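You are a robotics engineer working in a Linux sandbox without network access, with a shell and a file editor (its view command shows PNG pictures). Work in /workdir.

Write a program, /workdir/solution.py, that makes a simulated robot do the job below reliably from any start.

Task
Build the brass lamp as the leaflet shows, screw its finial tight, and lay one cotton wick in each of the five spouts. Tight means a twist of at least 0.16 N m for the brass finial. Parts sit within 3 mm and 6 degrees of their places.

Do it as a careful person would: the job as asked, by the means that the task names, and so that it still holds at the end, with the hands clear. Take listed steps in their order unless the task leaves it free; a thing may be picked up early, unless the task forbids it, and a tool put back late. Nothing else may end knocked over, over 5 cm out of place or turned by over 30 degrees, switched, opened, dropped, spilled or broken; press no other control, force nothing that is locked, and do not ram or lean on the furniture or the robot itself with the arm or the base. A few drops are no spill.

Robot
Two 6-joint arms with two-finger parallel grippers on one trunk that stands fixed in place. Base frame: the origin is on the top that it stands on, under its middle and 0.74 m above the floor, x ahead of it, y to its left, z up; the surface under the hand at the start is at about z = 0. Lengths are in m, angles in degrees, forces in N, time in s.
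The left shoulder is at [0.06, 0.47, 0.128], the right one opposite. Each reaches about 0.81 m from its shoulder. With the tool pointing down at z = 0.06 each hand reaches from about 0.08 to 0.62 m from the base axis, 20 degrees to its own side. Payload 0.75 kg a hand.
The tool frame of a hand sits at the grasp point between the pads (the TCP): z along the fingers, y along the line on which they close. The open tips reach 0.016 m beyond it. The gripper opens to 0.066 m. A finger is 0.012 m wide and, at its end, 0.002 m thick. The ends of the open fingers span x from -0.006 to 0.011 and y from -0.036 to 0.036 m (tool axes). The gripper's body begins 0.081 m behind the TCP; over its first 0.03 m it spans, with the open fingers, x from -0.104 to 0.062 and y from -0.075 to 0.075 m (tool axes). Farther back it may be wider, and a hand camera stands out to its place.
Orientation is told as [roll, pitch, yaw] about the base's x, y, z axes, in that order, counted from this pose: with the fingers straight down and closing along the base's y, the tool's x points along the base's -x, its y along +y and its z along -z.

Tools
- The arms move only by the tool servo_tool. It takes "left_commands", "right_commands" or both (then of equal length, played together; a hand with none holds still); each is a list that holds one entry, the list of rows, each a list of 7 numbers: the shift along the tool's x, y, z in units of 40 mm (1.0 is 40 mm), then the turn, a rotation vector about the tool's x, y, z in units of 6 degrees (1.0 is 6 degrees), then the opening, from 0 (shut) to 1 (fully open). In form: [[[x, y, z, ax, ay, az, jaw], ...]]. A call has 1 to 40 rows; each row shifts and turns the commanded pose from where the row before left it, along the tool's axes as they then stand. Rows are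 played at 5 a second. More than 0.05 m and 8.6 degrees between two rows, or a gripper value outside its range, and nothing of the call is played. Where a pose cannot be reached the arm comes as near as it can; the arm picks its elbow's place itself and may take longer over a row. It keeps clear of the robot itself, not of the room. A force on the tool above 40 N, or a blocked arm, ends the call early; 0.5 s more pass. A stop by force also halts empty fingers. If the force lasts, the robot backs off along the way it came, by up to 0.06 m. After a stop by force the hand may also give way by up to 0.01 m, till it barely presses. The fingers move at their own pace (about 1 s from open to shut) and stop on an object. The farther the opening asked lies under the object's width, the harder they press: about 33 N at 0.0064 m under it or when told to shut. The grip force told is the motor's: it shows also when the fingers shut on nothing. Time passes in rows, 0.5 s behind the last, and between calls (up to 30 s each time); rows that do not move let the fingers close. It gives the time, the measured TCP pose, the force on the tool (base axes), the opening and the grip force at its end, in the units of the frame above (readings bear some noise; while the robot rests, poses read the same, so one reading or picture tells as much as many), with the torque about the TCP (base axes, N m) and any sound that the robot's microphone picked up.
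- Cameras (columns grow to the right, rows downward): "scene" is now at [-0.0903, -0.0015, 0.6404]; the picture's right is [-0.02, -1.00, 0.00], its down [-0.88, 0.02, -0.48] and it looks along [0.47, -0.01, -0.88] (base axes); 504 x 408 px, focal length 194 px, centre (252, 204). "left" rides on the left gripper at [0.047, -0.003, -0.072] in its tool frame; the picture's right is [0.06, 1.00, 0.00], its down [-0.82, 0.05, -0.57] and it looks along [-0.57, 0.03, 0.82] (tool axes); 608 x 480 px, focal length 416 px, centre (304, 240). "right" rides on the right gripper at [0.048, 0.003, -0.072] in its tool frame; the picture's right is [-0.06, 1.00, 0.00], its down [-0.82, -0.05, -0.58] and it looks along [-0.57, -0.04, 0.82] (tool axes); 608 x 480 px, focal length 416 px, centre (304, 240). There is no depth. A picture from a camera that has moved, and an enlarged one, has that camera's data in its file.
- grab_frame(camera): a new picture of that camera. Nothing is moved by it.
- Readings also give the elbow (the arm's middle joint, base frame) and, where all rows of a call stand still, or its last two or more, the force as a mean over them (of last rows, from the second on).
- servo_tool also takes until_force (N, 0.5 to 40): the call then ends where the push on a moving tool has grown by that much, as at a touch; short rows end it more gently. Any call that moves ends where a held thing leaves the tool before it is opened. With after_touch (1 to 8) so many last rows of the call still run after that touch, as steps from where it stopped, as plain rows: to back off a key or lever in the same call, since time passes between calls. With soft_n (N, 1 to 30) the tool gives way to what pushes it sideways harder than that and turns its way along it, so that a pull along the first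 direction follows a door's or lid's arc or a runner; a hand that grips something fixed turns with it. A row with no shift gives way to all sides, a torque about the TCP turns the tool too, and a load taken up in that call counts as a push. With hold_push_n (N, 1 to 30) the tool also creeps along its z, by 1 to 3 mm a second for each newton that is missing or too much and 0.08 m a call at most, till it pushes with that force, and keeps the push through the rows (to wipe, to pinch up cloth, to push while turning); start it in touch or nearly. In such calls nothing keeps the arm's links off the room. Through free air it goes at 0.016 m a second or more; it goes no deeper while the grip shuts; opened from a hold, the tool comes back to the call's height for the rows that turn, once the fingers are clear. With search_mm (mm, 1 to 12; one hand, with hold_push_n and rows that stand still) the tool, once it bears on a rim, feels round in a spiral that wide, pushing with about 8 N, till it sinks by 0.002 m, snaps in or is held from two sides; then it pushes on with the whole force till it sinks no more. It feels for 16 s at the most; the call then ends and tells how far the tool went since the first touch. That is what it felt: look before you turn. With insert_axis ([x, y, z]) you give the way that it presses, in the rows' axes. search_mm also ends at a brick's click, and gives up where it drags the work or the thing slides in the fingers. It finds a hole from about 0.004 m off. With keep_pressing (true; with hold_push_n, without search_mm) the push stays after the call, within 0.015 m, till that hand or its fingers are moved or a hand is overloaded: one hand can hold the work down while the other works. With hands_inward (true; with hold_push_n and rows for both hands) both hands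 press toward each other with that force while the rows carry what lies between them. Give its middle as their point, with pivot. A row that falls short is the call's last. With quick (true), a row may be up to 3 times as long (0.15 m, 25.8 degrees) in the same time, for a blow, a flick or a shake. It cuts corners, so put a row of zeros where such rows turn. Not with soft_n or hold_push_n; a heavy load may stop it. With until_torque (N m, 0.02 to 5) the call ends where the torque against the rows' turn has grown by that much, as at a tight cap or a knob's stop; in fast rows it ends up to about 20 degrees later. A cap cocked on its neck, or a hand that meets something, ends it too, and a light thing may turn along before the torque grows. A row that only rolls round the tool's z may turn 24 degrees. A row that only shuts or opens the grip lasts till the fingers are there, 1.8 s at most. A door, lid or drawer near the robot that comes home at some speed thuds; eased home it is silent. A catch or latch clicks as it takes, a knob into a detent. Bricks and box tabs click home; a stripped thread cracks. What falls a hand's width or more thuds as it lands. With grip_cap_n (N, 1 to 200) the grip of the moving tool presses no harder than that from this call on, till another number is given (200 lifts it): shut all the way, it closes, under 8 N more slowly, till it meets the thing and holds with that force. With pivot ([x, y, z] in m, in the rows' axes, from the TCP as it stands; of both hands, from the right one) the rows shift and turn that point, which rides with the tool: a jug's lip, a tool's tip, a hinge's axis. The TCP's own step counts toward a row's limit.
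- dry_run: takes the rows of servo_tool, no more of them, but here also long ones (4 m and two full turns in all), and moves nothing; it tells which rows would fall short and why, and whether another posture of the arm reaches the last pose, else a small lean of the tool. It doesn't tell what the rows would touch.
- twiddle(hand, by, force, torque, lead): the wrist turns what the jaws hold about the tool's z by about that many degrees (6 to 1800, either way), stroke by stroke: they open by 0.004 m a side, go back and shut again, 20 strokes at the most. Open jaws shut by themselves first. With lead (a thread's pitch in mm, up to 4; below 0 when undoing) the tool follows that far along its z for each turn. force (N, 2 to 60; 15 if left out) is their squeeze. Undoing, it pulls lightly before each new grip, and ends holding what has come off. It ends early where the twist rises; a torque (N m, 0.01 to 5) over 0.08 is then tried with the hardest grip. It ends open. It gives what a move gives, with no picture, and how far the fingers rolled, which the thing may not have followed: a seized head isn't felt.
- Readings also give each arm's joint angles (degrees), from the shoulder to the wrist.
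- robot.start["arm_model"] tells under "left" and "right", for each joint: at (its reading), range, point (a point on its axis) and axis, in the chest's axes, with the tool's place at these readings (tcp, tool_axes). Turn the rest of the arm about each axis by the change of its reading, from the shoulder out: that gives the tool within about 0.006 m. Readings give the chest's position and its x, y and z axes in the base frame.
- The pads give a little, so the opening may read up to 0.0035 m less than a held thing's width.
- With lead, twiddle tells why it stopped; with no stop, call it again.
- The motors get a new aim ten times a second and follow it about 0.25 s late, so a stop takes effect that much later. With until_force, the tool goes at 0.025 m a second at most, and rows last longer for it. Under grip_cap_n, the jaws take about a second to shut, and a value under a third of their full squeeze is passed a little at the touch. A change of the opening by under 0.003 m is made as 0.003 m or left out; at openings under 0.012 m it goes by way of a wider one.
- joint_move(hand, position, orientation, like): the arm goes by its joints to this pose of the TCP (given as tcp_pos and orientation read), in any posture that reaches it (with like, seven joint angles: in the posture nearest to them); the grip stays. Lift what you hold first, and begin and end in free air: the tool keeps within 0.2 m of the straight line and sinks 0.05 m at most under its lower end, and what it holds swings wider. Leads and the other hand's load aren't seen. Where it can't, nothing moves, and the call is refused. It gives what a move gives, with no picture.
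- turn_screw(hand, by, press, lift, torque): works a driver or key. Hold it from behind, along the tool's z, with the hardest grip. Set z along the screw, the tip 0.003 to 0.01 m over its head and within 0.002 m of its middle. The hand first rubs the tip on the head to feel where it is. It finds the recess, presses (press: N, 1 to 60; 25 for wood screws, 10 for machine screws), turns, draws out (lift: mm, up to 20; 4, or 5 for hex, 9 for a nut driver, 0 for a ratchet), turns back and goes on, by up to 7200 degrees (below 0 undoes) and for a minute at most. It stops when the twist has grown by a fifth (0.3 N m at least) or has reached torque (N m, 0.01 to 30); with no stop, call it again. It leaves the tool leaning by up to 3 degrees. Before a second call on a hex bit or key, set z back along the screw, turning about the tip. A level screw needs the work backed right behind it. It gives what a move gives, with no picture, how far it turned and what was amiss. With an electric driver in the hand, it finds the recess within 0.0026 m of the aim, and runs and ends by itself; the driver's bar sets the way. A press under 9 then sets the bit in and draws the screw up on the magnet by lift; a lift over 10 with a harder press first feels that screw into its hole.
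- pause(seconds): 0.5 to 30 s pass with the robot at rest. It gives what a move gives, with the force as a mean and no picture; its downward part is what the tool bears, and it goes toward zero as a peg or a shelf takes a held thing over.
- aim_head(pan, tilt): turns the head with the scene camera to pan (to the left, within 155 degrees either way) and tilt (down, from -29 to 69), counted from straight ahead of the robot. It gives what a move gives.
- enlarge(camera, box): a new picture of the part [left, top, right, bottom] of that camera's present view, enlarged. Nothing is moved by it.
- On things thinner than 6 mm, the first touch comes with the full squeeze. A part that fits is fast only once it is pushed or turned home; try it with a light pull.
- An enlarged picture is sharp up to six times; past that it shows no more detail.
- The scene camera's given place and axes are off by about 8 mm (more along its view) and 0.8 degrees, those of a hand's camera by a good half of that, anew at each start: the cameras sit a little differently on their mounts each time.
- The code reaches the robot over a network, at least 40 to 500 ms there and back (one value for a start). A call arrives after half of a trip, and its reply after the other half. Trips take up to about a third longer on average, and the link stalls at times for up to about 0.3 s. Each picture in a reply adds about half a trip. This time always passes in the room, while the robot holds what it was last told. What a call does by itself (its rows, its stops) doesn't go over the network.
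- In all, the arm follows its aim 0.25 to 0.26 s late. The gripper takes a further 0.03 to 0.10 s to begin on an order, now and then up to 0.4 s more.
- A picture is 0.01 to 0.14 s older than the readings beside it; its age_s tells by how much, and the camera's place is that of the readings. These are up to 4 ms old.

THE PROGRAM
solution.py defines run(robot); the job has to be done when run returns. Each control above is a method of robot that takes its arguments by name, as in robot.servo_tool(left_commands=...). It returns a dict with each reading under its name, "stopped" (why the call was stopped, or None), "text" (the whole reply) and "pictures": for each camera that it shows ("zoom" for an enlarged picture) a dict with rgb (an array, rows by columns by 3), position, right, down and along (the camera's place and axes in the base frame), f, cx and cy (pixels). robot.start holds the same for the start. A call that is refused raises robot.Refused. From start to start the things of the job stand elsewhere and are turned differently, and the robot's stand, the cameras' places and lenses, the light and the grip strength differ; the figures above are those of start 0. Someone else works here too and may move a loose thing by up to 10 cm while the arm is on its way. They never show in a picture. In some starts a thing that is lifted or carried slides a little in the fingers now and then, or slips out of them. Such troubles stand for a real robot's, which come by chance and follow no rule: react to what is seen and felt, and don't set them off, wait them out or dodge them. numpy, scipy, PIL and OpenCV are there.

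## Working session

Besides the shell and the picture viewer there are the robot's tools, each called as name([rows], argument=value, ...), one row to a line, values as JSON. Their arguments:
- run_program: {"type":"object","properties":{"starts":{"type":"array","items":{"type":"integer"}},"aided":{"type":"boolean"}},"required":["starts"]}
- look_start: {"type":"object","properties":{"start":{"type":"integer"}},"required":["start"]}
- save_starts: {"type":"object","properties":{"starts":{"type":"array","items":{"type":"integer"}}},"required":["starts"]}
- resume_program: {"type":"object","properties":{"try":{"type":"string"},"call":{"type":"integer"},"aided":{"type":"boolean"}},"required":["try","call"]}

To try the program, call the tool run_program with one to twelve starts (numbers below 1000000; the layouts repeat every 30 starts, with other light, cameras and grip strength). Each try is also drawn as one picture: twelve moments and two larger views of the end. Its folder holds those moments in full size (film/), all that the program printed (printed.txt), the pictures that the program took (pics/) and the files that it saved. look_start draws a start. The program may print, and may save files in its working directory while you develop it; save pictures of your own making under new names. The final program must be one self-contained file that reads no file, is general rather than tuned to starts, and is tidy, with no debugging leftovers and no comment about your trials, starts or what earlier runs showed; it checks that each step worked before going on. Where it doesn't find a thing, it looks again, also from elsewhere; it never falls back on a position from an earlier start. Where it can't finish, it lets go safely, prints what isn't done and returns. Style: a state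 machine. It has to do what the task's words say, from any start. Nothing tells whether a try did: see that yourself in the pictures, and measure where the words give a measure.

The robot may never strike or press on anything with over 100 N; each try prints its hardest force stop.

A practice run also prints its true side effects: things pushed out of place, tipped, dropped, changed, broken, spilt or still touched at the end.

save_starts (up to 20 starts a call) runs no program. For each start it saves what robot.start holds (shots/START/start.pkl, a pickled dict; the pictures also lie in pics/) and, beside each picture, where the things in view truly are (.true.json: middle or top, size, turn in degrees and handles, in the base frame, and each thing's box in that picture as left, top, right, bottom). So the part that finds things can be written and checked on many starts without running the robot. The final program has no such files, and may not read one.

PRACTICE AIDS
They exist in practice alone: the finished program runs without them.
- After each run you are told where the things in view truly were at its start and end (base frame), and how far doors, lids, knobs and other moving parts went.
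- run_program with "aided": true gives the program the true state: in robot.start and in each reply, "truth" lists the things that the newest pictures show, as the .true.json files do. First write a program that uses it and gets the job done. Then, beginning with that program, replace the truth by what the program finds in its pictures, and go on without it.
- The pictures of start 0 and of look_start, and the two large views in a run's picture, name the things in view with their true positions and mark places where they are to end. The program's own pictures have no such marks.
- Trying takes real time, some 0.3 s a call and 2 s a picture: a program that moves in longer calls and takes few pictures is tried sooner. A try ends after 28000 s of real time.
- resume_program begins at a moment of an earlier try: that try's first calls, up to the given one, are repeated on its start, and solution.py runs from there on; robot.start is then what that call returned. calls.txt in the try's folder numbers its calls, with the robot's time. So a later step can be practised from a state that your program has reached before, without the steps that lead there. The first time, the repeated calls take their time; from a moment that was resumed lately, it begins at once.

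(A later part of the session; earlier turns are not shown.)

```bash
cd /workdir; cat src/d_shapes.py src/e_world.py
```

```text
# ---------------------------------------------------------------------------- the parts

def crease_edge(inner, outer):
    return is_brass(inner) * is_brass(outer)


def any_edge(inner, outer):
    return 1.0


def box_distance(points, middle, half):
    beyond = np.abs(points - middle) - half
    return norm(np.maximum(beyond, 0)) + np.minimum(beyond.max(-1), 0)


def rod_distance(points, start, end):
    span = end - start
    share = np.clip((points - start) @ span / (span @ span), 0, 1)
    return norm(points - start - share[..., None] * span)


class Shape:
    """A turned part, given by its profile (radius and height in mm) from the bottom up.

    grips pairs each height at which the fingers may hold it with how far their tips pass
    the axis; holes are the radii of the bore in its bottom and top face; hollow continues
    the profile inward from the top rim.
    """
    CELL, BORDER = 0.5 * MM, 30 * MM

    def __init__(self, name, mass, profile, grips=(), holes=(3.6, 3.6), hollow=()):
        self.name, self.mass = name, mass
        self.profile, self.grips, self.holes = (np.array(v) * MM for v in (profile, grips, holes))
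        self.radius, self.height = self.profile.max(0)
        self.middle = UP * self.height / 2
        self.reversible = np.allclose(self.profile[::-1] * [1, -1] + [0, self.height], self.profile)
        section = np.vstack([self.profile[0] * [0, 1], self.profile, self.profile[-1] * [0, 1]])
        self.normals = unit(np.diff(section, axis=0)[:, ::-1] * [1, -1])
        if hollow:
            section = np.vstack([section[:-1], np.array(hollow) * MM])
        self.floor = section[-1, 1]
        size = (np.array([self.height + self.BORDER, self.radius]) + self.BORDER) / self.CELL
        solid = np.zeros(size.astype(int), np.uint8)
        cv2.fillPoly(solid, [np.int32((section + [0, self.BORDER]) / self.CELL * 16)], 1, shift=4)
        self.field = self.CELL * (ndimage.distance_transform_edt(1 - solid)
                                  - ndimage.distance_transform_edt(solid) + solid)
        self.rests = self.resting_tilts(solid)

    def resting_tilts(self, solid):
        """The tilts of the axis at which the part lies still on a level top."""
        rows, columns = np.nonzero(solid)
        balance = np.array([0, np.average(rows, weights=columns) * self.CELL - self.BORDER])
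        corners = np.vstack([self.profile, self.profile * [-1, 1]])
        hull = corners[cv2.convexHull(np.float32(corners / MM), returnPoints=False)[:, 0]]
        tilts = set()
        for a, b in zip(hull, np.roll(hull, -1, 0)):
            along = unit(b - a)
            if -1 * MM < (balance - a) @ along < norm(b - a) + 1 * MM and norm(b - a) > 5.5 * MM:
                tilt = math.acos(along[0])
                tilts.add(round(min(tilt, math.pi - tilt) if self.reversible else tilt, 2))
        return np.array(sorted(tilts))

    def resting_axes(self):
        for tilt in self.rests:
            lying = 0.1 < tilt < math.pi - 0.1
            for yaw in range(0, 360, 15) if lying else [0]:
                yield turn(UP, yaw * DEG) @ turn(Y, tilt)

    def radius_at(self, height):
        return np.interp(height, self.profile[:, 1], self.profile[:, 0])

    def rings(self, count=24):
        around = heading(np.arange(count) * 2 * math.pi / count)
        return self.profile[:, :1, None] * around + self.profile[:, 1:, None] * UP

    def distance(self, points):
        """Signed distance of points, given in the part's own axes, from its surface."""
        cell = np.stack([points[..., 2] + self.BORDER, np.hypot(points[..., 0], points[..., 1])], -1)
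        cell /= self.CELL
        inside = np.clip(cell, 0, np.array(self.field.shape) - 1)
        index = np.rint(inside).astype(int)
        return self.field[index[..., 0], index[..., 1]] + self.CELL * norm(cell - inside)

    def against_background(self, eye, points, normals):
        """Which outline points have none of the part just outside them, seen from the eye."""
        points = points + 0.7 * MM * normals
        reach = max(2 * self.radius, self.height)
        steps = np.arange(-reach, reach, 2 * MM)[:, None]
        probes = points[:, None] + unit(points - eye)[:, None] * steps
        return self.distance(probes).min(1) > 0.1 * MM

    def silhouette(self, eye):
        facing = math.atan2(eye[1], eye[0])
        around = heading(facing + np.arange(0.5, 72) * 5 * DEG)
        points, tangents, outward = [], [], []
        for i, (radius, height) in enumerate(self.profile):
            circle = radius * around + height * UP
            faces = self.normals[i:i + 2, :1, None] * around + self.normals[i:i + 2, 1:, None] * UP
            rim = np.prod(np.sum(faces * (eye - circle), -1), 0) < 0
            rim[::2] &= radius > 18 * MM
            points.append(circle[rim])
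            tangents.append(np.cross(UP, around[rim]))
            outward.append(faces.sum(0)[rim])
        for a, b, (out, up) in zip(self.profile, self.profile[1:], self.normals[1:]):
            cosine = (out * a[0] - up * (eye[2] - a[1])) / (out * norm(eye[:2]) + 1e-12)
            count = round(norm(b - a) / (2 * MM))
            for side in (-1, 1) if abs(cosine) < 1 and count else ():
                radial = heading(facing + side * math.acos(cosine))
                plane = np.array([radial, UP])
                points.append((a + np.outer((np.arange(count) + 0.5) / count, b - a)) @ plane)
                tangents.append(np.tile((b - a) @ plane, (count, 1)))
                outward.append(np.tile([out, up] @ plane, (count, 1)))
        points, tangents, outward = map(np.vstack, (points, tangents, outward))
        return points, sight_normals(eye, points, tangents, outward)

    def face_edges(self, eye):
        """The bore and the near rim of the end face that is turned toward the eye."""
        around = heading(math.atan2(eye[1], eye[0]) + np.arange(-11.5, 12) * 15 * DEG)
        for end, (radius, height), hole in zip((0, -1), self.profile[[0, -1]], self.holes):
            height = self.floor if end else height
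            if hole and unit(eye - height * UP)[2] * self.normals[end, 1] > 0.15:
                circles = [(hole, around, hole_edge)]
                if radius < 0.03 and self.normals[end] @ self.normals[1 if end == 0 else -2] < 0.8:
                    circles.append((radius, around[7:17], crease_edge))
                for size, radial, judge in circles:
                    points = size * radial + height * UP
                    if self.distance(points + 4 * MM * unit(eye - points)).min() > 0:
                        yield points, sight_normals(eye, points, np.cross(UP, radial), radial), judge

    def outline(self, picture, pose):
        eye = pose.inverse().at(picture.pose.p)
        points, normals = self.silhouette(eye)
        free = self.against_background(eye, points, normals)
        for points, normals, judge in [(points[free], normals[free], brass_edge),
                                       *self.face_edges(eye)]:
            yield pose.apply(points), normals @ pose.R.T, judge

    def lumps(self):
        """Point sets whose convex hulls make up the part."""
        rings = self.rings()
        return [rings[i:i + 2].reshape(-1, 3) for i in range(len(rings) - 1)]

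    def paint(self, picture, pose, canvas, zoom=1.0, corner=0.0):
        for lump in self.lumps():
            pixels = (picture.project(pose.apply(lump)) - corner) * zoom
            cv2.fillConvexPoly(canvas, cv2.convexHull(np.int32(pixels * 8)), 1, shift=3)
        return canvas


    def balls(self):
        """A coarse cover of the part, for carrying it clear of other things."""
        points = np.vstack([self.rings(10).reshape(-1, 3) * [share, share, 1] for share in (0.4, 1)])
        return np.column_stack([points, np.full(len(points), self.radius / 4)])

    def grasps(self, tilts):
        """Tool poses in the part's axes, and the width that the fingers close to."""
        for height, overshoot in self.grips:
            for tilt in tilts:
                axes = tool_axes(0.0, tilt)
                yield (Pose(height * UP - axes @ (FINGERTIP - overshoot * UP), axes),
                       2 * self.radius_at(height))

    def spins(self):
        """The turns about its axis that leave the part looking the same."""
        return np.arange(0, 360, 10) * DEG


class Dish(Shape):
    """The oil dish: a bowl with five spouts, which is held by its slanting wall."""
    SPOUT_AXES = turn(UP, np.arange(5) * 72 * DEG)
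    # One side of a spout: root and tip of its upper edge, tip and root of its lower edge.
    SPOUT = np.array([[57.3, 8, 24.8], [68.6, 6.6, 22.7], [68.8, 6.6, 18.4], [55, 8, 16]]) * MM
    WALL, WALL_SLANT = np.array([54.3, 0, 20.5]) * MM, 23 * DEG

    def resting_axes(self):
        return (turn(UP, yaw * DEG) @ turn(Y, tilt) for tilt in (0, math.pi) for yaw in range(0, 72, 6))

    def distance(self, points):
        radius = np.hypot(points[..., 0], points[..., 1])
        angle = wrap(5 * np.arctan2(points[..., 1], points[..., 0])) / 5
        short = 69 * MM - radius * np.cos(angle)
        spout = np.maximum.reduce([
            np.abs(radius * np.sin(angle)) - 6.6 * MM - 0.12 * short, -short, short - 16 * MM,
            points[..., 2] - 22.7 * MM - 0.19 * short, 18.4 * MM - 0.176 * short - points[..., 2]])
        return np.minimum(super().distance(points), spout)

    def silhouette(self, eye):
        groups = [super().silhouette(eye)]
        left, right = self.SPOUT, self.SPOUT * [1, -1, 1]
        edges = [(side[a], side[b]) for side in (left, right) for a, b in ((0, 1), (2, 3))]
        for axes in self.SPOUT_AXES:
            middle = axes @ (left.mean(0) * [1, 0, 1])
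            for a, b in np.array(edges + [(left[2], right[2])]) @ axes.T:
                points = a + np.outer(np.linspace(0.15, 0.85, 4), b - a)
                groups.append((points, sight_normals(eye, points, b - a, points - middle)))
        return map(np.vstack, zip(*groups))

    def lumps(self):
        spout = np.vstack([self.SPOUT, self.SPOUT * [1, -1, 1]])
        return super().lumps() + [spout @ axes.T for axes in self.SPOUT_AXES]

    def grasps(self, tilts):
        for between in (29 * DEG, 43 * DEG):
            wall = Pose.upright(np.zeros(3), between) @ Pose(self.WALL, turn(Y, self.WALL_SLANT))
            for tilt in tilts:
                for yaw in (-90 * DEG, 90 * DEG) if abs(tilt) < 42 * DEG else ():
                    axes = tool_axes(yaw, tilt)
                    yield wall @ Pose(-axes @ (FINGERTIP - 4 * MM * UP), axes), 4 * MM

    def spins(self):
        return np.arange(5) * 72 * DEG


FOOT = Shape("foot", 1.0, [(66, 0), (66, 5), (60.5, 6.5), (60, 11), (45, 18), (28, 28), (28, 32)],
             holes=(0, 0))
BELL = Shape("bell piece", 0.1, [(26, 0), (26, 3), (24.4, 9.6), (21.4, 16), (17, 21), (12.6, 25),
                                 (14, 28.5), (13.2, 32)], [(31.5, 6)])
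LARGE_COLLAR = Shape("large collar", 0.1, [(13, 0), (26.3, 2), (27, 3), (27, 8), (26.3, 9), (13, 11)],
                     [(8, 5)])
VASE = Shape("vase piece", 0.1, [(11, 0), (15.5, 6), (17.3, 13), (14.5, 22), (10.7, 31), (11, 38),
                                 (12, 45)], [(42, 8)])
SMALL_COLLAR = Shape("small collar", 0.05, [(11, 0), (19.3, 2), (20, 3), (20, 8), (19.3, 9), (11, 11)],
                     [(8, 5)])
BEAD = Shape("stem bead", 0.05, [(10, 0), (14.2, 5), (15, 10), (14.2, 15), (10, 20)], [(11, 7)])
FLARED = Shape("flared piece", 0.05, [(13, 0), (13, 8), (22, 20), (22, 25)], [(22.5, 8)])
DISH = Dish("oil dish", 0.2, [(13, 0), (13, 4), (44, 8), (51, 11), (55, 17.5), (58, 25)],
            hollow=[(54.2, 25), (49, 12), (0, 12)])
SLEEVE = Shape("top sleeve", 0.03, [(10, 0), (11.5, 2.5), (11.5, 15.5), (10, 18)], [(11, 6)])
FINIAL = Shape("finial", 0.08, [(11.8, 0), (11.8, 16), (7, 16.1), (7, 18.5), (10.3, 23.5), (11.7, 28),
                                (9.8, 34.5), (6.3, 44), (0.9, 62)], [(9, 6)], holes=(3, 0))
WICK = Shape("wick", 0.0, [(3.2, 0), (3.2, 52)], [(20, 3.5)], holes=(0, 0))

STACK = [BELL, LARGE_COLLAR, VASE, SMALL_COLLAR, BEAD, FLARED, DISH, SLEEVE]
SEATS = dict(zip(STACK + [FINIAL], BOARD_TOP + np.cumsum([part.floor for part in [FOOT] + STACK])))
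ROD_RADIUS, ROD_TOP = 3 * MM, BOARD_TOP + 0.217


# ---------------------------------------------------------------------------- the room

@dataclass(eq=False)
class Part:
    """A part and its pose: in the room or, while it is held, in the tool's axes."""
    shape: Shape
    pose: Pose
    score: float = 0.0

    @property
    def middle(self):
        return self.pose.at(self.shape.middle)


def balls_in(low, high, radius):
    """Balls (x, y, z, radius) that fill a box; all given in mm."""
    lines = [np.linspace(a + radius, b - radius, 1 + math.ceil((b - a - 2 * radius) / (1.7 * radius + 1)))
             for a, b in zip(low, high)]
    return np.stack(np.meshgrid(*lines, [radius]), -1).reshape(-1, 4) * MM


def moved_balls(pose, balls):
    points = pose.apply(balls[..., :3])
    return np.concatenate([points, np.broadcast_to(balls[..., 3:], points.shape[:-1] + (1,))], -1)


FINGER_BALLS = np.vstack([
    balls_in((back, 0, z - half), (front, 2 * half, z + half), half) for z, back, front, half in (
        (15, -1.5, 7.7, 1), (11, -3, 9, 1.8), (6, -5, 10, 3), (-1, -7, 12, 4.5), (-11, -11, 14, 7),
        (-24, -16, 18, 9.5), (-40, -24, 22, 13), (-57, -29, 25, 15))])
BODY_BALLS = np.vstack([
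    balls_in((-34, -77, -104), (22, 77, -70), 12),
    balls_in((-110, -28, -142), (-54, 28, -89), 14),
    balls_in((24, -23, -106), (66, 23, -68), 14),
    balls_in((-62, -18, -136), (-26, 18, -100), 18)])
WRIST_BALLS = balls_in((-38, -38, -235), (38, 38, -95), 38)


def hand_balls(width):
    finger = FINGER_BALLS + [0, width / 2, 0, 0]
    return np.vstack([finger, finger * [1, -1, 1, 1], BODY_BALLS, WRIST_BALLS])


def link_balls(arm, q):
    """Balls along the upper arm and the forearm."""
    elbow, wrist, _, _ = arm.linkage.chain(q + arm.calibration.offsets)
    shoulder = arm.linkage.shoulder
    points = np.stack([a + share * (b - a) for a, b in ((shoulder, elbow), (elbow, wrist))
                       for share in (0.17, 0.33, 0.5, 0.67, 0.83, 1)][2:], -2)
    balls = np.concatenate([points, np.full(points.shape[:-1] + (1,), 0.04)], -1)
    return moved_balls(arm.calibration.base, balls)


def arm_balls(arm, q, width=FULL_OPENING, held=None):
    """The links, the hand and what it holds, as balls in the room."""
    hand = hand_balls(width)
    if held:
        hand = np.vstack([hand, moved_balls(held.pose, held.shape.balls())])
    return np.concatenate([link_balls(arm, q), moved_balls(arm.calibration.tool(q), hand)], -2)


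def ball_gap(these, those):
    """The least gap between two sets of balls, or between stacks of such sets."""
    those = np.swapaxes(those, -1, -2)
    squares = (np.sum(these[..., :3] ** 2, -1, keepdims=True) - 2 * these[..., :3] @ those[..., :3, :]
               + np.sum(those[..., :3, :] ** 2, -2, keepdims=True))
    return (np.sqrt(np.maximum(squares, 0)) - these[..., 3:] - those[..., 3:, :]).min((-1, -2))


def own_gap(arm, q):
    """The gap between the hand's body and the arm that carries it."""
    return ball_gap(link_balls(arm, q)[..., :-1, :], moved_balls(arm.calibration.tool(q), BODY_BALLS))


def hidden_by(balls, eye, points):
    """Which points lie behind any of the balls, seen from the eye."""
    rays, centres = points - eye, balls[:, :3] - eye
    depth = unit(rays) @ centres.T
    aside = np.sum(centres ** 2, -1) - depth ** 2
    return np.any((aside < balls[:, 3] ** 2) & (depth > 0.02) & (depth < norm(rays)[:, None]), 1)


class World:
    """What is known of the room: the board, the loose parts and the lamp as far as built."""
    POST = np.array([[0, 0, -0.05], [0, 0, 0.05], [-0.08, 0, 0.65]])

    def __init__(self, board):
        self.board = board
        self.loose, self.built = [], []
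        self.foot = self.rails = None

    def on_board(self, points):
        return (points - self.board.p) @ self.board.R

    def rod(self, height):
        return flat(self.foot.pose.p) + height * UP

    def in_work_area(self, points):
        x, y = np.moveaxis(self.on_board(points)[..., :2], -1, 0)
        return (x > -0.3) & (x < BOARD_HALF[0] + 0.035) & (np.abs(y) < BOARD_HALF[1] + 0.1)

    def ground_distance(self, points):
        local = self.on_board(points)
        board = box_distance(local, UP * (BOARD_TOP - 0.05), np.append(BOARD_HALF, 0.05))
        if self.rails is not None:
            board = np.minimum(board, box_distance(local, *self.rails))
        return np.minimum(local[..., 2], board)

    def furniture_distance(self, points):
        """From the camera post, the arms' bases, the leaflet and what stands behind the board."""
        local = self.on_board(points)
        behind = local[..., 0] - BOARD_HALF[0] - 8 * MM
        leaflet = np.maximum.reduce([0.94 * (0.364 * local[..., 2] - behind), local[..., 2] - 0.27,
                                     np.abs(local[..., 1]) - 0.33])
        mirrored = np.abs(points) * Y + points * (X + UP)
        return np.minimum.reduce([
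            leaflet, np.maximum(-behind + 0.01, local[..., 2] - 0.12),
            rod_distance(points, *self.POST[:2]) - 0.052, rod_distance(points, *self.POST[1:]) - 0.04,
            box_distance(mirrored, np.array([0, 0.47, 0]), np.array([0.135, 0.075, 0.02])),
            box_distance(mirrored, np.array([0.06, 0.47, 0.08]), np.array([0.05, 0.05, 0.08]))])

    def ground_gap(self, balls):
        return (self.ground_distance(balls[..., :3]) - balls[..., 3]).min(-1)

    def things_gap(self, balls, skip=()):
        """The least gap to the furniture, the rod and the parts, up to 0.05 m."""
        points = balls[..., :3]
        distance = np.minimum(self.furniture_distance(points), 0.1)
        if self.foot:
            rod = rod_distance(points, self.rod(0.03), self.rod(ROD_TOP - ROD_RADIUS)) - ROD_RADIUS
            distance = np.minimum(distance, rod)
        for part in [self.foot] + self.built + self.loose:
            if part and part not in skip:
                size = max(part.shape.radius, part.shape.height / 2)
                near = np.sum((points - part.middle) ** 2, -1) < (size + 0.06) ** 2
                local = (points[near] - part.pose.p) @ part.pose.R
                distance[near] = np.minimum(distance[near], part.shape.distance(local))
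        return np.minimum((distance - balls[..., 3]).min(-1), 0.05)

    def rested(self, shape, pose, way=-UP):
        """The pose shifted along a downward direction until the part touches the ground."""
        points = shape.rings().reshape(-1, 3)
        for _ in range(6):
            gap = self.ground_distance(pose.apply(points)).min()
            pose = pose.shifted(way * gap / max(-way[2], 0.3))
        return pose

    def nearest_edge(self, shape, pose):
        """The direction of a board edge that the part may be leaning on, or None."""
        beyond = np.abs(self.on_board(pose.apply(shape.rings().reshape(-1, 3)))[:, :2]) - BOARD_HALF
        if beyond.max(1).min() > 6 * MM or beyond.max() < -2 * MM:
            return None
        return self.board.R[:, 1 - np.argmax(beyond.max(0))]
```

```bash
cd /workdir; cat src/f_find.py src/g_plan.py
```

```text
# ---------------------------------------------------------------------------- finding things

def fit_part(shape, picture, pose, prior, search, screen=None):
    """Fits a part within a search distance; screen holds balls that may hide some of it."""
    def outline(picture, pose):
        for points, normals, judge in shape.outline(picture, pose):
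            seen = slice(None) if screen is None else ~hidden_by(screen, picture.pose.p, points)
            yield points[seen], normals[seen], judge

    scale = picture.scale(pose.p)
    widest, finest = max(search * scale, 4), max(0.5 * MM * scale, 3)
    reaches = np.geomspace(widest, finest, 2 + int(math.log2(1 + widest / finest)))
    return fit_outline(outline, [picture], pose, prior, [*reaches, finest])


def bore_shows(shape, picture, pose):
    """How plainly a dark bore shows where the pose has one (0 to 1)."""
    for points, _, judge in shape.face_edges(pose.inverse().at(picture.pose.p)):
        if judge is hole_edge:
            rim = pose.apply(points)
            inner, outer = (picture.sample(picture.project(rim.mean(0) + size * (rim - rim.mean(0))))
                            for size in (0.5, 1.6))
            return hole_edge(inner, outer).mean()
    return 0.0


def fit_resting(shape, picture, pose, world, search):
    """The best fit of a part that lies on the board, on the table or across an edge."""
    way = unit(pose.at(shape.middle) - picture.pose.p)
    starts, edge = [(pose, 0.3 * DEG)], world.nearest_edge(shape, world.rested(shape, pose, way))
    if edge is not None:
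        middle = Pose(pose.at(shape.middle), np.eye(3))
        starts += [(middle @ Pose(np.zeros(3), turn(edge, lean * DEG)) @ middle.inverse() @ pose, 6 * DEG)
                   for lean in (0, -20, 20)]
    fits = []
    for pose, lean in starts:
        prior = spread(np.array([search, search, 0.7 * MM]), np.array([lean, lean, 15 * DEG]))
        for width in (search, search / 3):
            fit = fit_part(shape, picture, world.rested(shape, pose, way), prior, width)
            pose = fit.pose
        fits.append(Part(shape, pose, fit.support + 0.15 * bore_shows(shape, picture, pose)
                         - 0.07 * (lean > 1 * DEG)))
        if fits[0].score > 0.95:
            break
    return max(fits, key=lambda part: part.score)


def brass_blobs(picture, world, known):
    """The brass areas of the work area, less the known parts: (corner, mask, spot) of each."""
    mask = is_brass(picture.rgb) > 0.5
    for part in known:
        mask &= part.shape.paint(picture, part.pose, np.zeros(mask.shape, np.uint8)) == 0
    mask[rows, columns] = world.in_work_area(picture.on_level(np.column_stack([columns, rows]), 0.02))
    labels, _ = ndimage.label(ndimage.binary_opening(ndimage.binary_fill_holes(mask), iterations=2))
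    for label, box in enumerate(ndimage.find_objects(labels), 1):
        corner, blob = np.array([box[1].start, box[0].start]), labels[box] == label
        yield corner, blob, picture.on_level(corner + np.argwhere(blob).mean(0)[::-1], 0.025)


def match_silhouettes(picture, corner, blob, spot, shapes):
    """The shapes and resting poses whose silhouettes best match a brass area."""
    scale = picture.scale(spot)
    zoom, border, area = min(1.0, 700 / scale), int(0.012 * scale), blob.sum() / scale ** 2
    padded = cv2.resize(np.pad(blob, border).astype(np.float32), None, fx=zoom, fy=zoom,
                        interpolation=cv2.INTER_AREA)
    matches = []
    for shape in shapes:
        half = int(1.35 * math.hypot(shape.radius, shape.height / 2) * scale * zoom) + 4
        for axes in shape.resting_axes() if area > shape.radius * shape.height else ():
            pose = Pose(spot - axes @ shape.middle, axes)
            inside = shape.paint(picture, pose, np.zeros((2 * half + 1,) * 2, np.uint8), zoom,
                                 picture.project(spot) - half / zoom)
            around = cv2.dilate(inside, np.ones((5, 5), np.uint8)) - inside
            kernel = inside / inside.sum() - 0.6 * around / max(around.sum(), 1)
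            response = cv2.filter2D(padded, -1, kernel, borderType=cv2.BORDER_CONSTANT)
            _, score, _, place = cv2.minMaxLoc(response)
            middle = picture.on_level((np.array(place) + 0.5) / zoom - 0.5 + corner - border, 0.025)
            matches.append(Part(shape, pose.shifted(middle - spot), score + 0.04 * (axes[2, 2] > 0.99)))
    kept = []
    for match in sorted(matches, key=lambda match: -match.score):
        if match.score > max(0.55, kept[0].score - 0.15 if kept else 0) and len(kept) < 6 and all(
                other.shape is not match.shape or angle_between(match.pose.axis, other.pose.axis) > 0.7
                for other in kept):
            kept.append(match)
    return kept


def recognise(pictures, shapes, world, known=()):
    """Finds at most one part of each shape among the brass things in these pictures."""
    found = []
    for least in (0.8, 0.68, 0.58):
        missing = [shape for shape in shapes if all(part.shape is not shape for part in found)]
        candidates, spots = [], []
        for picture in pictures if missing else ():
            for corner, blob, spot in brass_blobs(picture, world, [*known, *found]):
                whole = corner.min() > 1 and np.all(corner + blob.shape[::-1] < picture.size - 1)
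                if any(norm(spot - other) < 0.01 for other in spots) or (least > 0.7 and not whole):
                    continue
                spots += [spot] * bool(whole)
                for match in match_silhouettes(picture, corner, blob, spot, missing):
                    part = fit_resting(match.shape, picture, match.pose, world, 4 * MM)
                    part.score = 0.6 * part.score + 0.4 * match.score
                    candidates.append((part, picture))
        for part, picture in sorted(candidates, key=lambda entry: -entry[0].score):
            taken, own = np.zeros((2, *picture.rgb.shape[:2]), np.uint8)
            for other in found:
                other.shape.paint(picture, other.pose, taken)
            part.shape.paint(picture, part.pose, own)
            if (part.score > least and (own & taken).sum() < 0.4 * own.sum()
                    and all(other.shape is not part.shape for other in found)):
                found.append(part)
    return found


def is_cotton(rgb):
    return (rgb[..., 1] > 70) & (redness(rgb) < 0.2) & (yellowness(rgb) < 0.3)


def find_wicks(picture, world):
    """The wicks that lie on the board."""
    mask = is_cotton(picture.rgb) & ~ndimage.binary_dilation(
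        ndimage.binary_opening(is_brass(picture.rgb) > 0.5, iterations=2), iterations=2)
    local = world.on_board(picture.on_level(np.column_stack([columns, rows]), BOARD_TOP))
    mask[rows, columns] = np.all(np.abs(local[:, :2]) < BOARD_HALF - 2 * MM, 1)
    labels, _ = ndimage.label(ndimage.binary_closing(mask, iterations=2))
    for label, box in enumerate(ndimage.find_objects(labels), 1):
        rows, columns = np.nonzero(labels[box] == label)
        if len(rows) < 40:
            continue
        pixels = np.column_stack([columns + box[1].start, rows + box[0].start])
        on_rails = world.rails is None or world.ground_distance(picture.on_level(pixels.mean(0), 0.02)) < MM
        height = (RAIL_TOP if on_rails else BOARD_TOP) + WICK.radius
        points = picture.on_level(pixels, height)
        centre = points.mean(0)
        along = np.linalg.eigh(np.cov(points.T))[1][:, 2]
        ends = np.percentile((points - centre) @ along, [0.5, 99.5])
        width = np.std((points - centre) @ np.cross(UP, along))
        if (abs(np.ptp(ends) - WICK.height) < 0.009 and 1.1 * MM < width < 3 * MM
                and norm(flat(centre - world.foot.pose.p)) > FOOT.radius):
            yield Part(WICK, Pose.along(centre + (ends.mean() - WICK.height / 2) * along, along))


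def rod_offset(picture, foot, heights, search, screen):
    """How far aside the rod stands in a picture: direction, distance and edge strength."""
    aside = unit(np.cross(foot + heights[0] * UP - picture.pose.p, UP))
    step = 0.1 * MM
    offsets = np.arange(-round(search / step) - 40, round(search / step) + 41) * step
    points = foot + np.arange(*heights, 0.25 * MM)[:, None, None] * UP + offsets[:, None] * aside
    points = points[picture.shows(points).all(1)
                    & ~hidden_by(screen, picture.pose.p, points[:, len(offsets) // 2])]
    if len(points) < 16:
        return aside, 0.0, 0.0
    strip = ndimage.uniform_filter1d(np.log(picture.sample(picture.project(points)) + 12), 8, axis=0)
    edges = np.sqrt(np.minimum(norm(strip[:, 4:] - strip[:, :-4]), 0.3)).mean(0) ** 2
    half = round(ROD_RADIUS / step)
    pairs = ndimage.gaussian_filter1d(np.sqrt(edges[2 * half:] * edges[:-2 * half]), 1.5)
    best = np.argmax(pairs)
    return aside, offsets[best + half + 2], pairs[best]


# ---------------------------------------------------------------------------- planning

def posture_cost(arm, q):
    """Low for postures in which the arm moves freely and precisely, infinite if forbidden."""
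    _, _, elbow, forearm, wrist, hand = np.moveaxis(np.abs(q) / DEG, -1, 0)
    cost = (2 * ramp(wrist, 35, 11) + ramp(wrist, 112, 124) + 2 * ramp(elbow, 30, 8)
            + 2 * ramp(elbow, 140, 156) + (forearm / 90) ** 2 + ramp(hand, 130, 171))
    return np.where(arm.linkage.allows(q, 4 * DEG), cost, np.inf)


def rate(world, arm, stages, width=FULL_OPENING, skip=(), others=None, room=1 * MM):
    """The cost of passing the tool through the stages, each a list of candidate poses.

    It is infinite where a pose is out of reach or leaves less than room to something.
    """
    q = np.stack([arm.joints(stage) for stage in stages], 1)
    cost = posture_cost(arm, q).max(1)
    cost[np.abs(np.diff(q, axis=1)).max((1, 2), initial=0) > 70 * DEG] = np.inf
    for stage in range(len(stages)):
        left = np.nonzero(np.isfinite(cost))[0]
        for some in np.array_split(left, 1 + len(left) // 300) if len(left) else ():
            balls = arm_balls(arm, q[some, stage], width)
            gap = np.minimum(world.things_gap(balls, skip), own_gap(arm, q[some, stage]) + room + 0.008)
            if others is not None:
                gap = np.minimum(gap, ball_gap(balls, others) - 0.012)
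            clear = (gap > room) & (world.ground_gap(balls) > room / 2)
            cost[some] += np.where(clear, 3 * ramp(gap, room + 0.012, room) / len(stages), np.inf)
    return cost


def backed_off(tool, distance=0.05):
    """The pose from which the tool approaches a grasp, and to which it withdraws."""
    return tool.shifted(distance * (0.15 * UP - tool.axis))


def opening_for(width):
    return min(FULL_OPENING, width + 0.018)


@dataclass
class Transfer:
    """How an arm takes a part (grip: the tool in the part's axes) and where it lets it go."""
    cost: float
    arm: Arm
    part: Part
    grip: Pose
    width: float
    goal: Pose


def plan_transfer(world, arms, part, goals, goal_costs, hover, tilts):
    """The cheapest way to bring a part to one of the goals, coming down from the height hover."""
    shape, best = part.shape, None
    grasps = [(grip, width) for grip, width in shape.grasps(np.radians(tilts))
              if np.min(shape.distance(grip.apply(hand_balls(width + 3 * MM)[:, :3]))
                        - hand_balls(width)[:, 3]) > -0.5 * MM]
    grips, width = Pose.stack([grip for grip, _ in grasps]), max(width for _, width in grasps)
    turns = Pose.upright(np.zeros(3), shape.spins())
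    if shape.reversible:
        over = Pose(shape.height * UP, turn(X, math.pi)) @ turns
        turns = Pose(np.vstack([turns.p, over.p]), np.vstack([turns.R, over.R]))
    picks = (part.pose @ turns @ grips[:, None]).flattened()
    askew = (np.maximum(np.abs(picks.R[:, 2, 1]) - abs(grips.R[0, 2, 1]), 0) / 0.3) ** 2
    for arm in arms:
        stages = [picks, backed_off(picks, 0.025), backed_off(picks), picks.shifted(0.04 * UP)]
        crossing = 3 * ramp(-arm.side * part.middle[1], -0.05, 0.2)
        pick_costs = askew + crossing + rate(world, arm, stages, opening_for(width), [part])
        pick_costs = pick_costs.reshape(len(grasps), -1)
        for index in np.argsort(pick_costs.min(1)):
            cost = pick_costs[index].min()
            if cost >= (best.cost if best else np.inf):
                break
            places = goals @ grips[index]
            above = places.shifted(np.outer(hover - goals.p[:, 2], UP))
            stages = [places, Pose((places.p + above.p) / 2, places.R), above]
            costs = cost + goal_costs + rate(world, arm, stages, width + 0.008, [part])
            costs += (np.maximum(np.abs(places.R[:, 2, 1]) - abs(grips.R[0, 2, 1]), 0) / 0.2) ** 2
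            taken = turns[np.argmin(pick_costs[index])]
            costs += 0.25 * np.nan_to_num(norm(arm.joints(places) - arm.joints(part.pose @ taken @ grips[index])))
            if costs.min() < (best.cost if best else np.inf):
                best = Transfer(costs.min(), arm, part, taken @ grips[index], width,
                                goals[np.argmin(costs)] @ taken.inverse())
    return best


def plan_threading(world, arms, part):
    """To the rod; where the hand can't follow all the way, the part slides the rest."""
    slides = np.array([1, 10, 20, 30, 40, 55])[:, None] * MM
    spins = np.arange(0, 360, 10) * DEG
    goals = Pose.upright(world.rod(SEATS[part.shape] + slides[..., None]), spins).flattened()
    return plan_transfer(world, arms, part, goals, (goals.p[:, 2] - SEATS[part.shape]) / 0.012,
                         ROD_TOP + 0.025, range(-30, 61, 5))


def free_spots(world, part, count=10):
    """Places on the board with plenty of room, the roomiest and most central first."""
    grid = np.stack(np.meshgrid(np.arange(-0.1, 0.091, 0.03), np.arange(-0.24, 0.241, 0.03), BOARD_TOP), -1)
    spots = world.board.apply(grid.reshape(-1, 3))
    size = max(part.shape.radius, part.shape.height / 2) + 0.01
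    balls = np.column_stack([spots + 0.015 * UP, np.full(len(spots), size)])[:, None]
    gap = np.minimum(world.things_gap(balls, [part]), box_distance(world.on_board(spots), *world.rails) - size)
    cost = 2 * ramp(gap, 0.045, 0) + norm(flat(spots - world.foot.pose.p)) / 0.15
    order = [index for index in np.argsort(cost) if gap[index] > 0]
    chosen = []
    for index in order:
        if len(chosen) < count and all(norm(spots[index] - spots[other]) > 0.05 for other in chosen):
            chosen.append(index)
    return spots[chosen], cost[chosen]


def plan_standing(world, arms, part):
    """To a free place on the board, upright."""
    spots, costs = free_spots(world, part)
    goals = Pose.upright(spots[:, None], np.arange(0, 360, 20) * DEG).flattened()
    return plan_transfer(world, arms, part, goals, np.repeat(costs, 18), 0.06, range(-60, 71, 5))


def plan_laying(world, arms, part):
    """To a free place, on its side with its top toward a shoulder, where it is easily stood up."""
    shape, goals, goal_costs = part.shape, [], []
    tilt = shape.rests[np.argmin(np.abs(shape.rests - math.pi / 2))]
    for spot, cost in zip(*free_spots(world, part)):
        toward = min((arm.linkage.shoulder - spot for arm in arms), key=norm)
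        for yaw in math.atan2(toward[1], toward[0]) + np.array([-30, 30]) * DEG:
            for spin in (0, math.pi):
                axes = turn(UP, yaw) @ turn(Y, tilt) @ turn(UP, spin)
                goals.append(world.rested(shape, Pose(spot + 0.03 * UP - axes @ shape.middle, axes)))
                goal_costs.append(cost)
    return plan_transfer(world, arms, part, Pose.stack(goals), np.array(goal_costs), 0.07,
                         range(-170, 181, 10))


def viewpoints(arm, targets, yaws, tilts, distances, dip=0.0):
    """Tool poses whose camera has a target at dip beyond its middle, away from the fingers."""
    mount = arm.calibration.mount
    offsets = mount.p + np.outer(distances, turn(Y, dip) @ mount.axis)
    axes = tool_axes(np.radians(yaws)[:, None], np.radians(tilts)).reshape(-1, 1, 3, 3)
    return Pose(np.reshape(targets, (-1, 1, 1, 3)) - (axes @ offsets[..., None])[..., 0], axes).flattened()


def plan_calibration(world, arm, count=7):
    """Postures that look at the board's corners and edges and differ as much as they can."""
    spots = np.array([[-1, 1, 0], [1, 1, 0], [-1, 0.4, 0], [1, 0.3, 0]]) * [*BOARD_HALF, 0] * [1, arm.side, 1]
    poses = viewpoints(arm, world.board.apply(spots), range(0, 360, 20), (-10, 10, 30, 45), (0.2, 0.3), 8 * DEG)
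    cost = rate(world, arm, [poses], room=0.035)
    cost[poses.p[:, 2] < 0.08] = np.inf
    q = arm.joints(poses[cost < min(cost.min() + 2.5, 1e3)])
    chosen = [arm.q]
    for _ in range(count if len(q) else 0):
        apart = norm((q[:, None] - np.array(chosen)) * [1.5, 1.5, 1, 1, 1, 0.5]).min(1)
        chosen.append(q[np.argmax(apart)])
    tour, chosen = chosen[:1], chosen[1:]
    while chosen:
        tour.append(chosen.pop(np.argmin(norm(np.array(chosen) - tour[-1]))))
    return tour[1:]


def plan_watching(world, arm, target, points, others, screen, unlike):
    """A posture from which the camera sees the points at the rod's tip from the side.

    others are balls to keep clear of, screen those that may hide the points, and unlike is
    a direction of view that this one should cross.
    """
    poses = viewpoints(arm, target, range(0, 360, 10), (46, 56), (0.19, 0.23), 8 * DEG)
    poses = Pose(np.vstack([poses.p, arm.pose.p]), np.vstack([poses.R, arm.pose.R[None]]))
    cost = rate(world, arm, [poses], others=others, room=0.008)
    cameras = poses @ arm.calibration.mount
    cost[-1] = cost[-1] - 1 if angle_between(cameras.axis[-1], target - cameras.p[-1]) < 12 * DEG \
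        and norm(target - cameras.p[-1]) < 0.25 and cameras.p[-1, 2] < target[2] + 0.08 else np.inf
    for index in np.nonzero(np.isfinite(cost))[0]:
        eye = cameras.p[index]
        crossing = norm(np.cross(unit(flat(target - eye)), unit(flat(unlike))))
        cost[index] += 5 * hidden_by(screen, eye, points).mean() + 8 * ramp(crossing, 0.95, 0.4)
    if not np.isfinite(cost.min()):
        raise Setback(f"the {arm.name} hand finds no place to watch the rod from")
    return arm.joints(poses[np.argmin(cost)])


def plan_route(world, arm, goal, others, room):
    """Waypoints that take the arm to the goal's joint angles, or None."""
    def gaps(q):
        balls = arm_balls(arm, q, max(arm.width, arm.jaw), arm.held)
        return np.minimum.reduce([world.things_gap(balls), world.ground_gap(balls),
                                  ball_gap(balls, others) - 0.01, own_gap(arm, q) + room])

    def clear(waypoints):
        path = arm.timed(waypoints, 0.015)
        tool = arm.calibration.tool(path)
        needed = np.minimum.reduce([np.full(len(path), room)] + [
            gap - 2 * MM + 0.12 * norm(tool.p - place) for gap, place in zip(end_gaps, ends.p)])
        return arm.linkage.allows(path, 0).all() and np.all(gaps(path) > needed)

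    def eased(pose):
        inward = unit(flat(arm.linkage.shoulder - pose.p))
        shifts = [0.05 * UP, 0.12 * UP, 0.2 * UP + 0.04 * inward, 0.03 * UP - 0.08 * pose.axis,
                  0.06 * UP + 0.12 * inward]
        return [[]] + [[q] for q in arm.joints(pose.shifted(np.array(shifts))) if arm.linkage.allows(q)]

    ends = arm.calibration.tool(np.array([arm.q, goal]))
    end_gaps = gaps(np.array([arm.q, goal]))
    halfway = (arm.q + goal) / 2
    middles = [[], [halfway - np.radians([0, 15, 10, 0, 0, 0])],
               [np.radians([np.degrees(halfway[0]), -25, 105, 0, 90, np.degrees(halfway[5])])]]
    routes = [a + middle + b + [goal] for a in eased(ends[0]) for b in eased(ends[1]) for middle in middles]
    routes.sort(key=lambda route: np.sum(norm(np.diff([arm.q] + route, axis=0) * [2, 2, 2, 1, 1, 0.5]) + 0.1))
    return next((route for route in routes if clear(route)), None)
```

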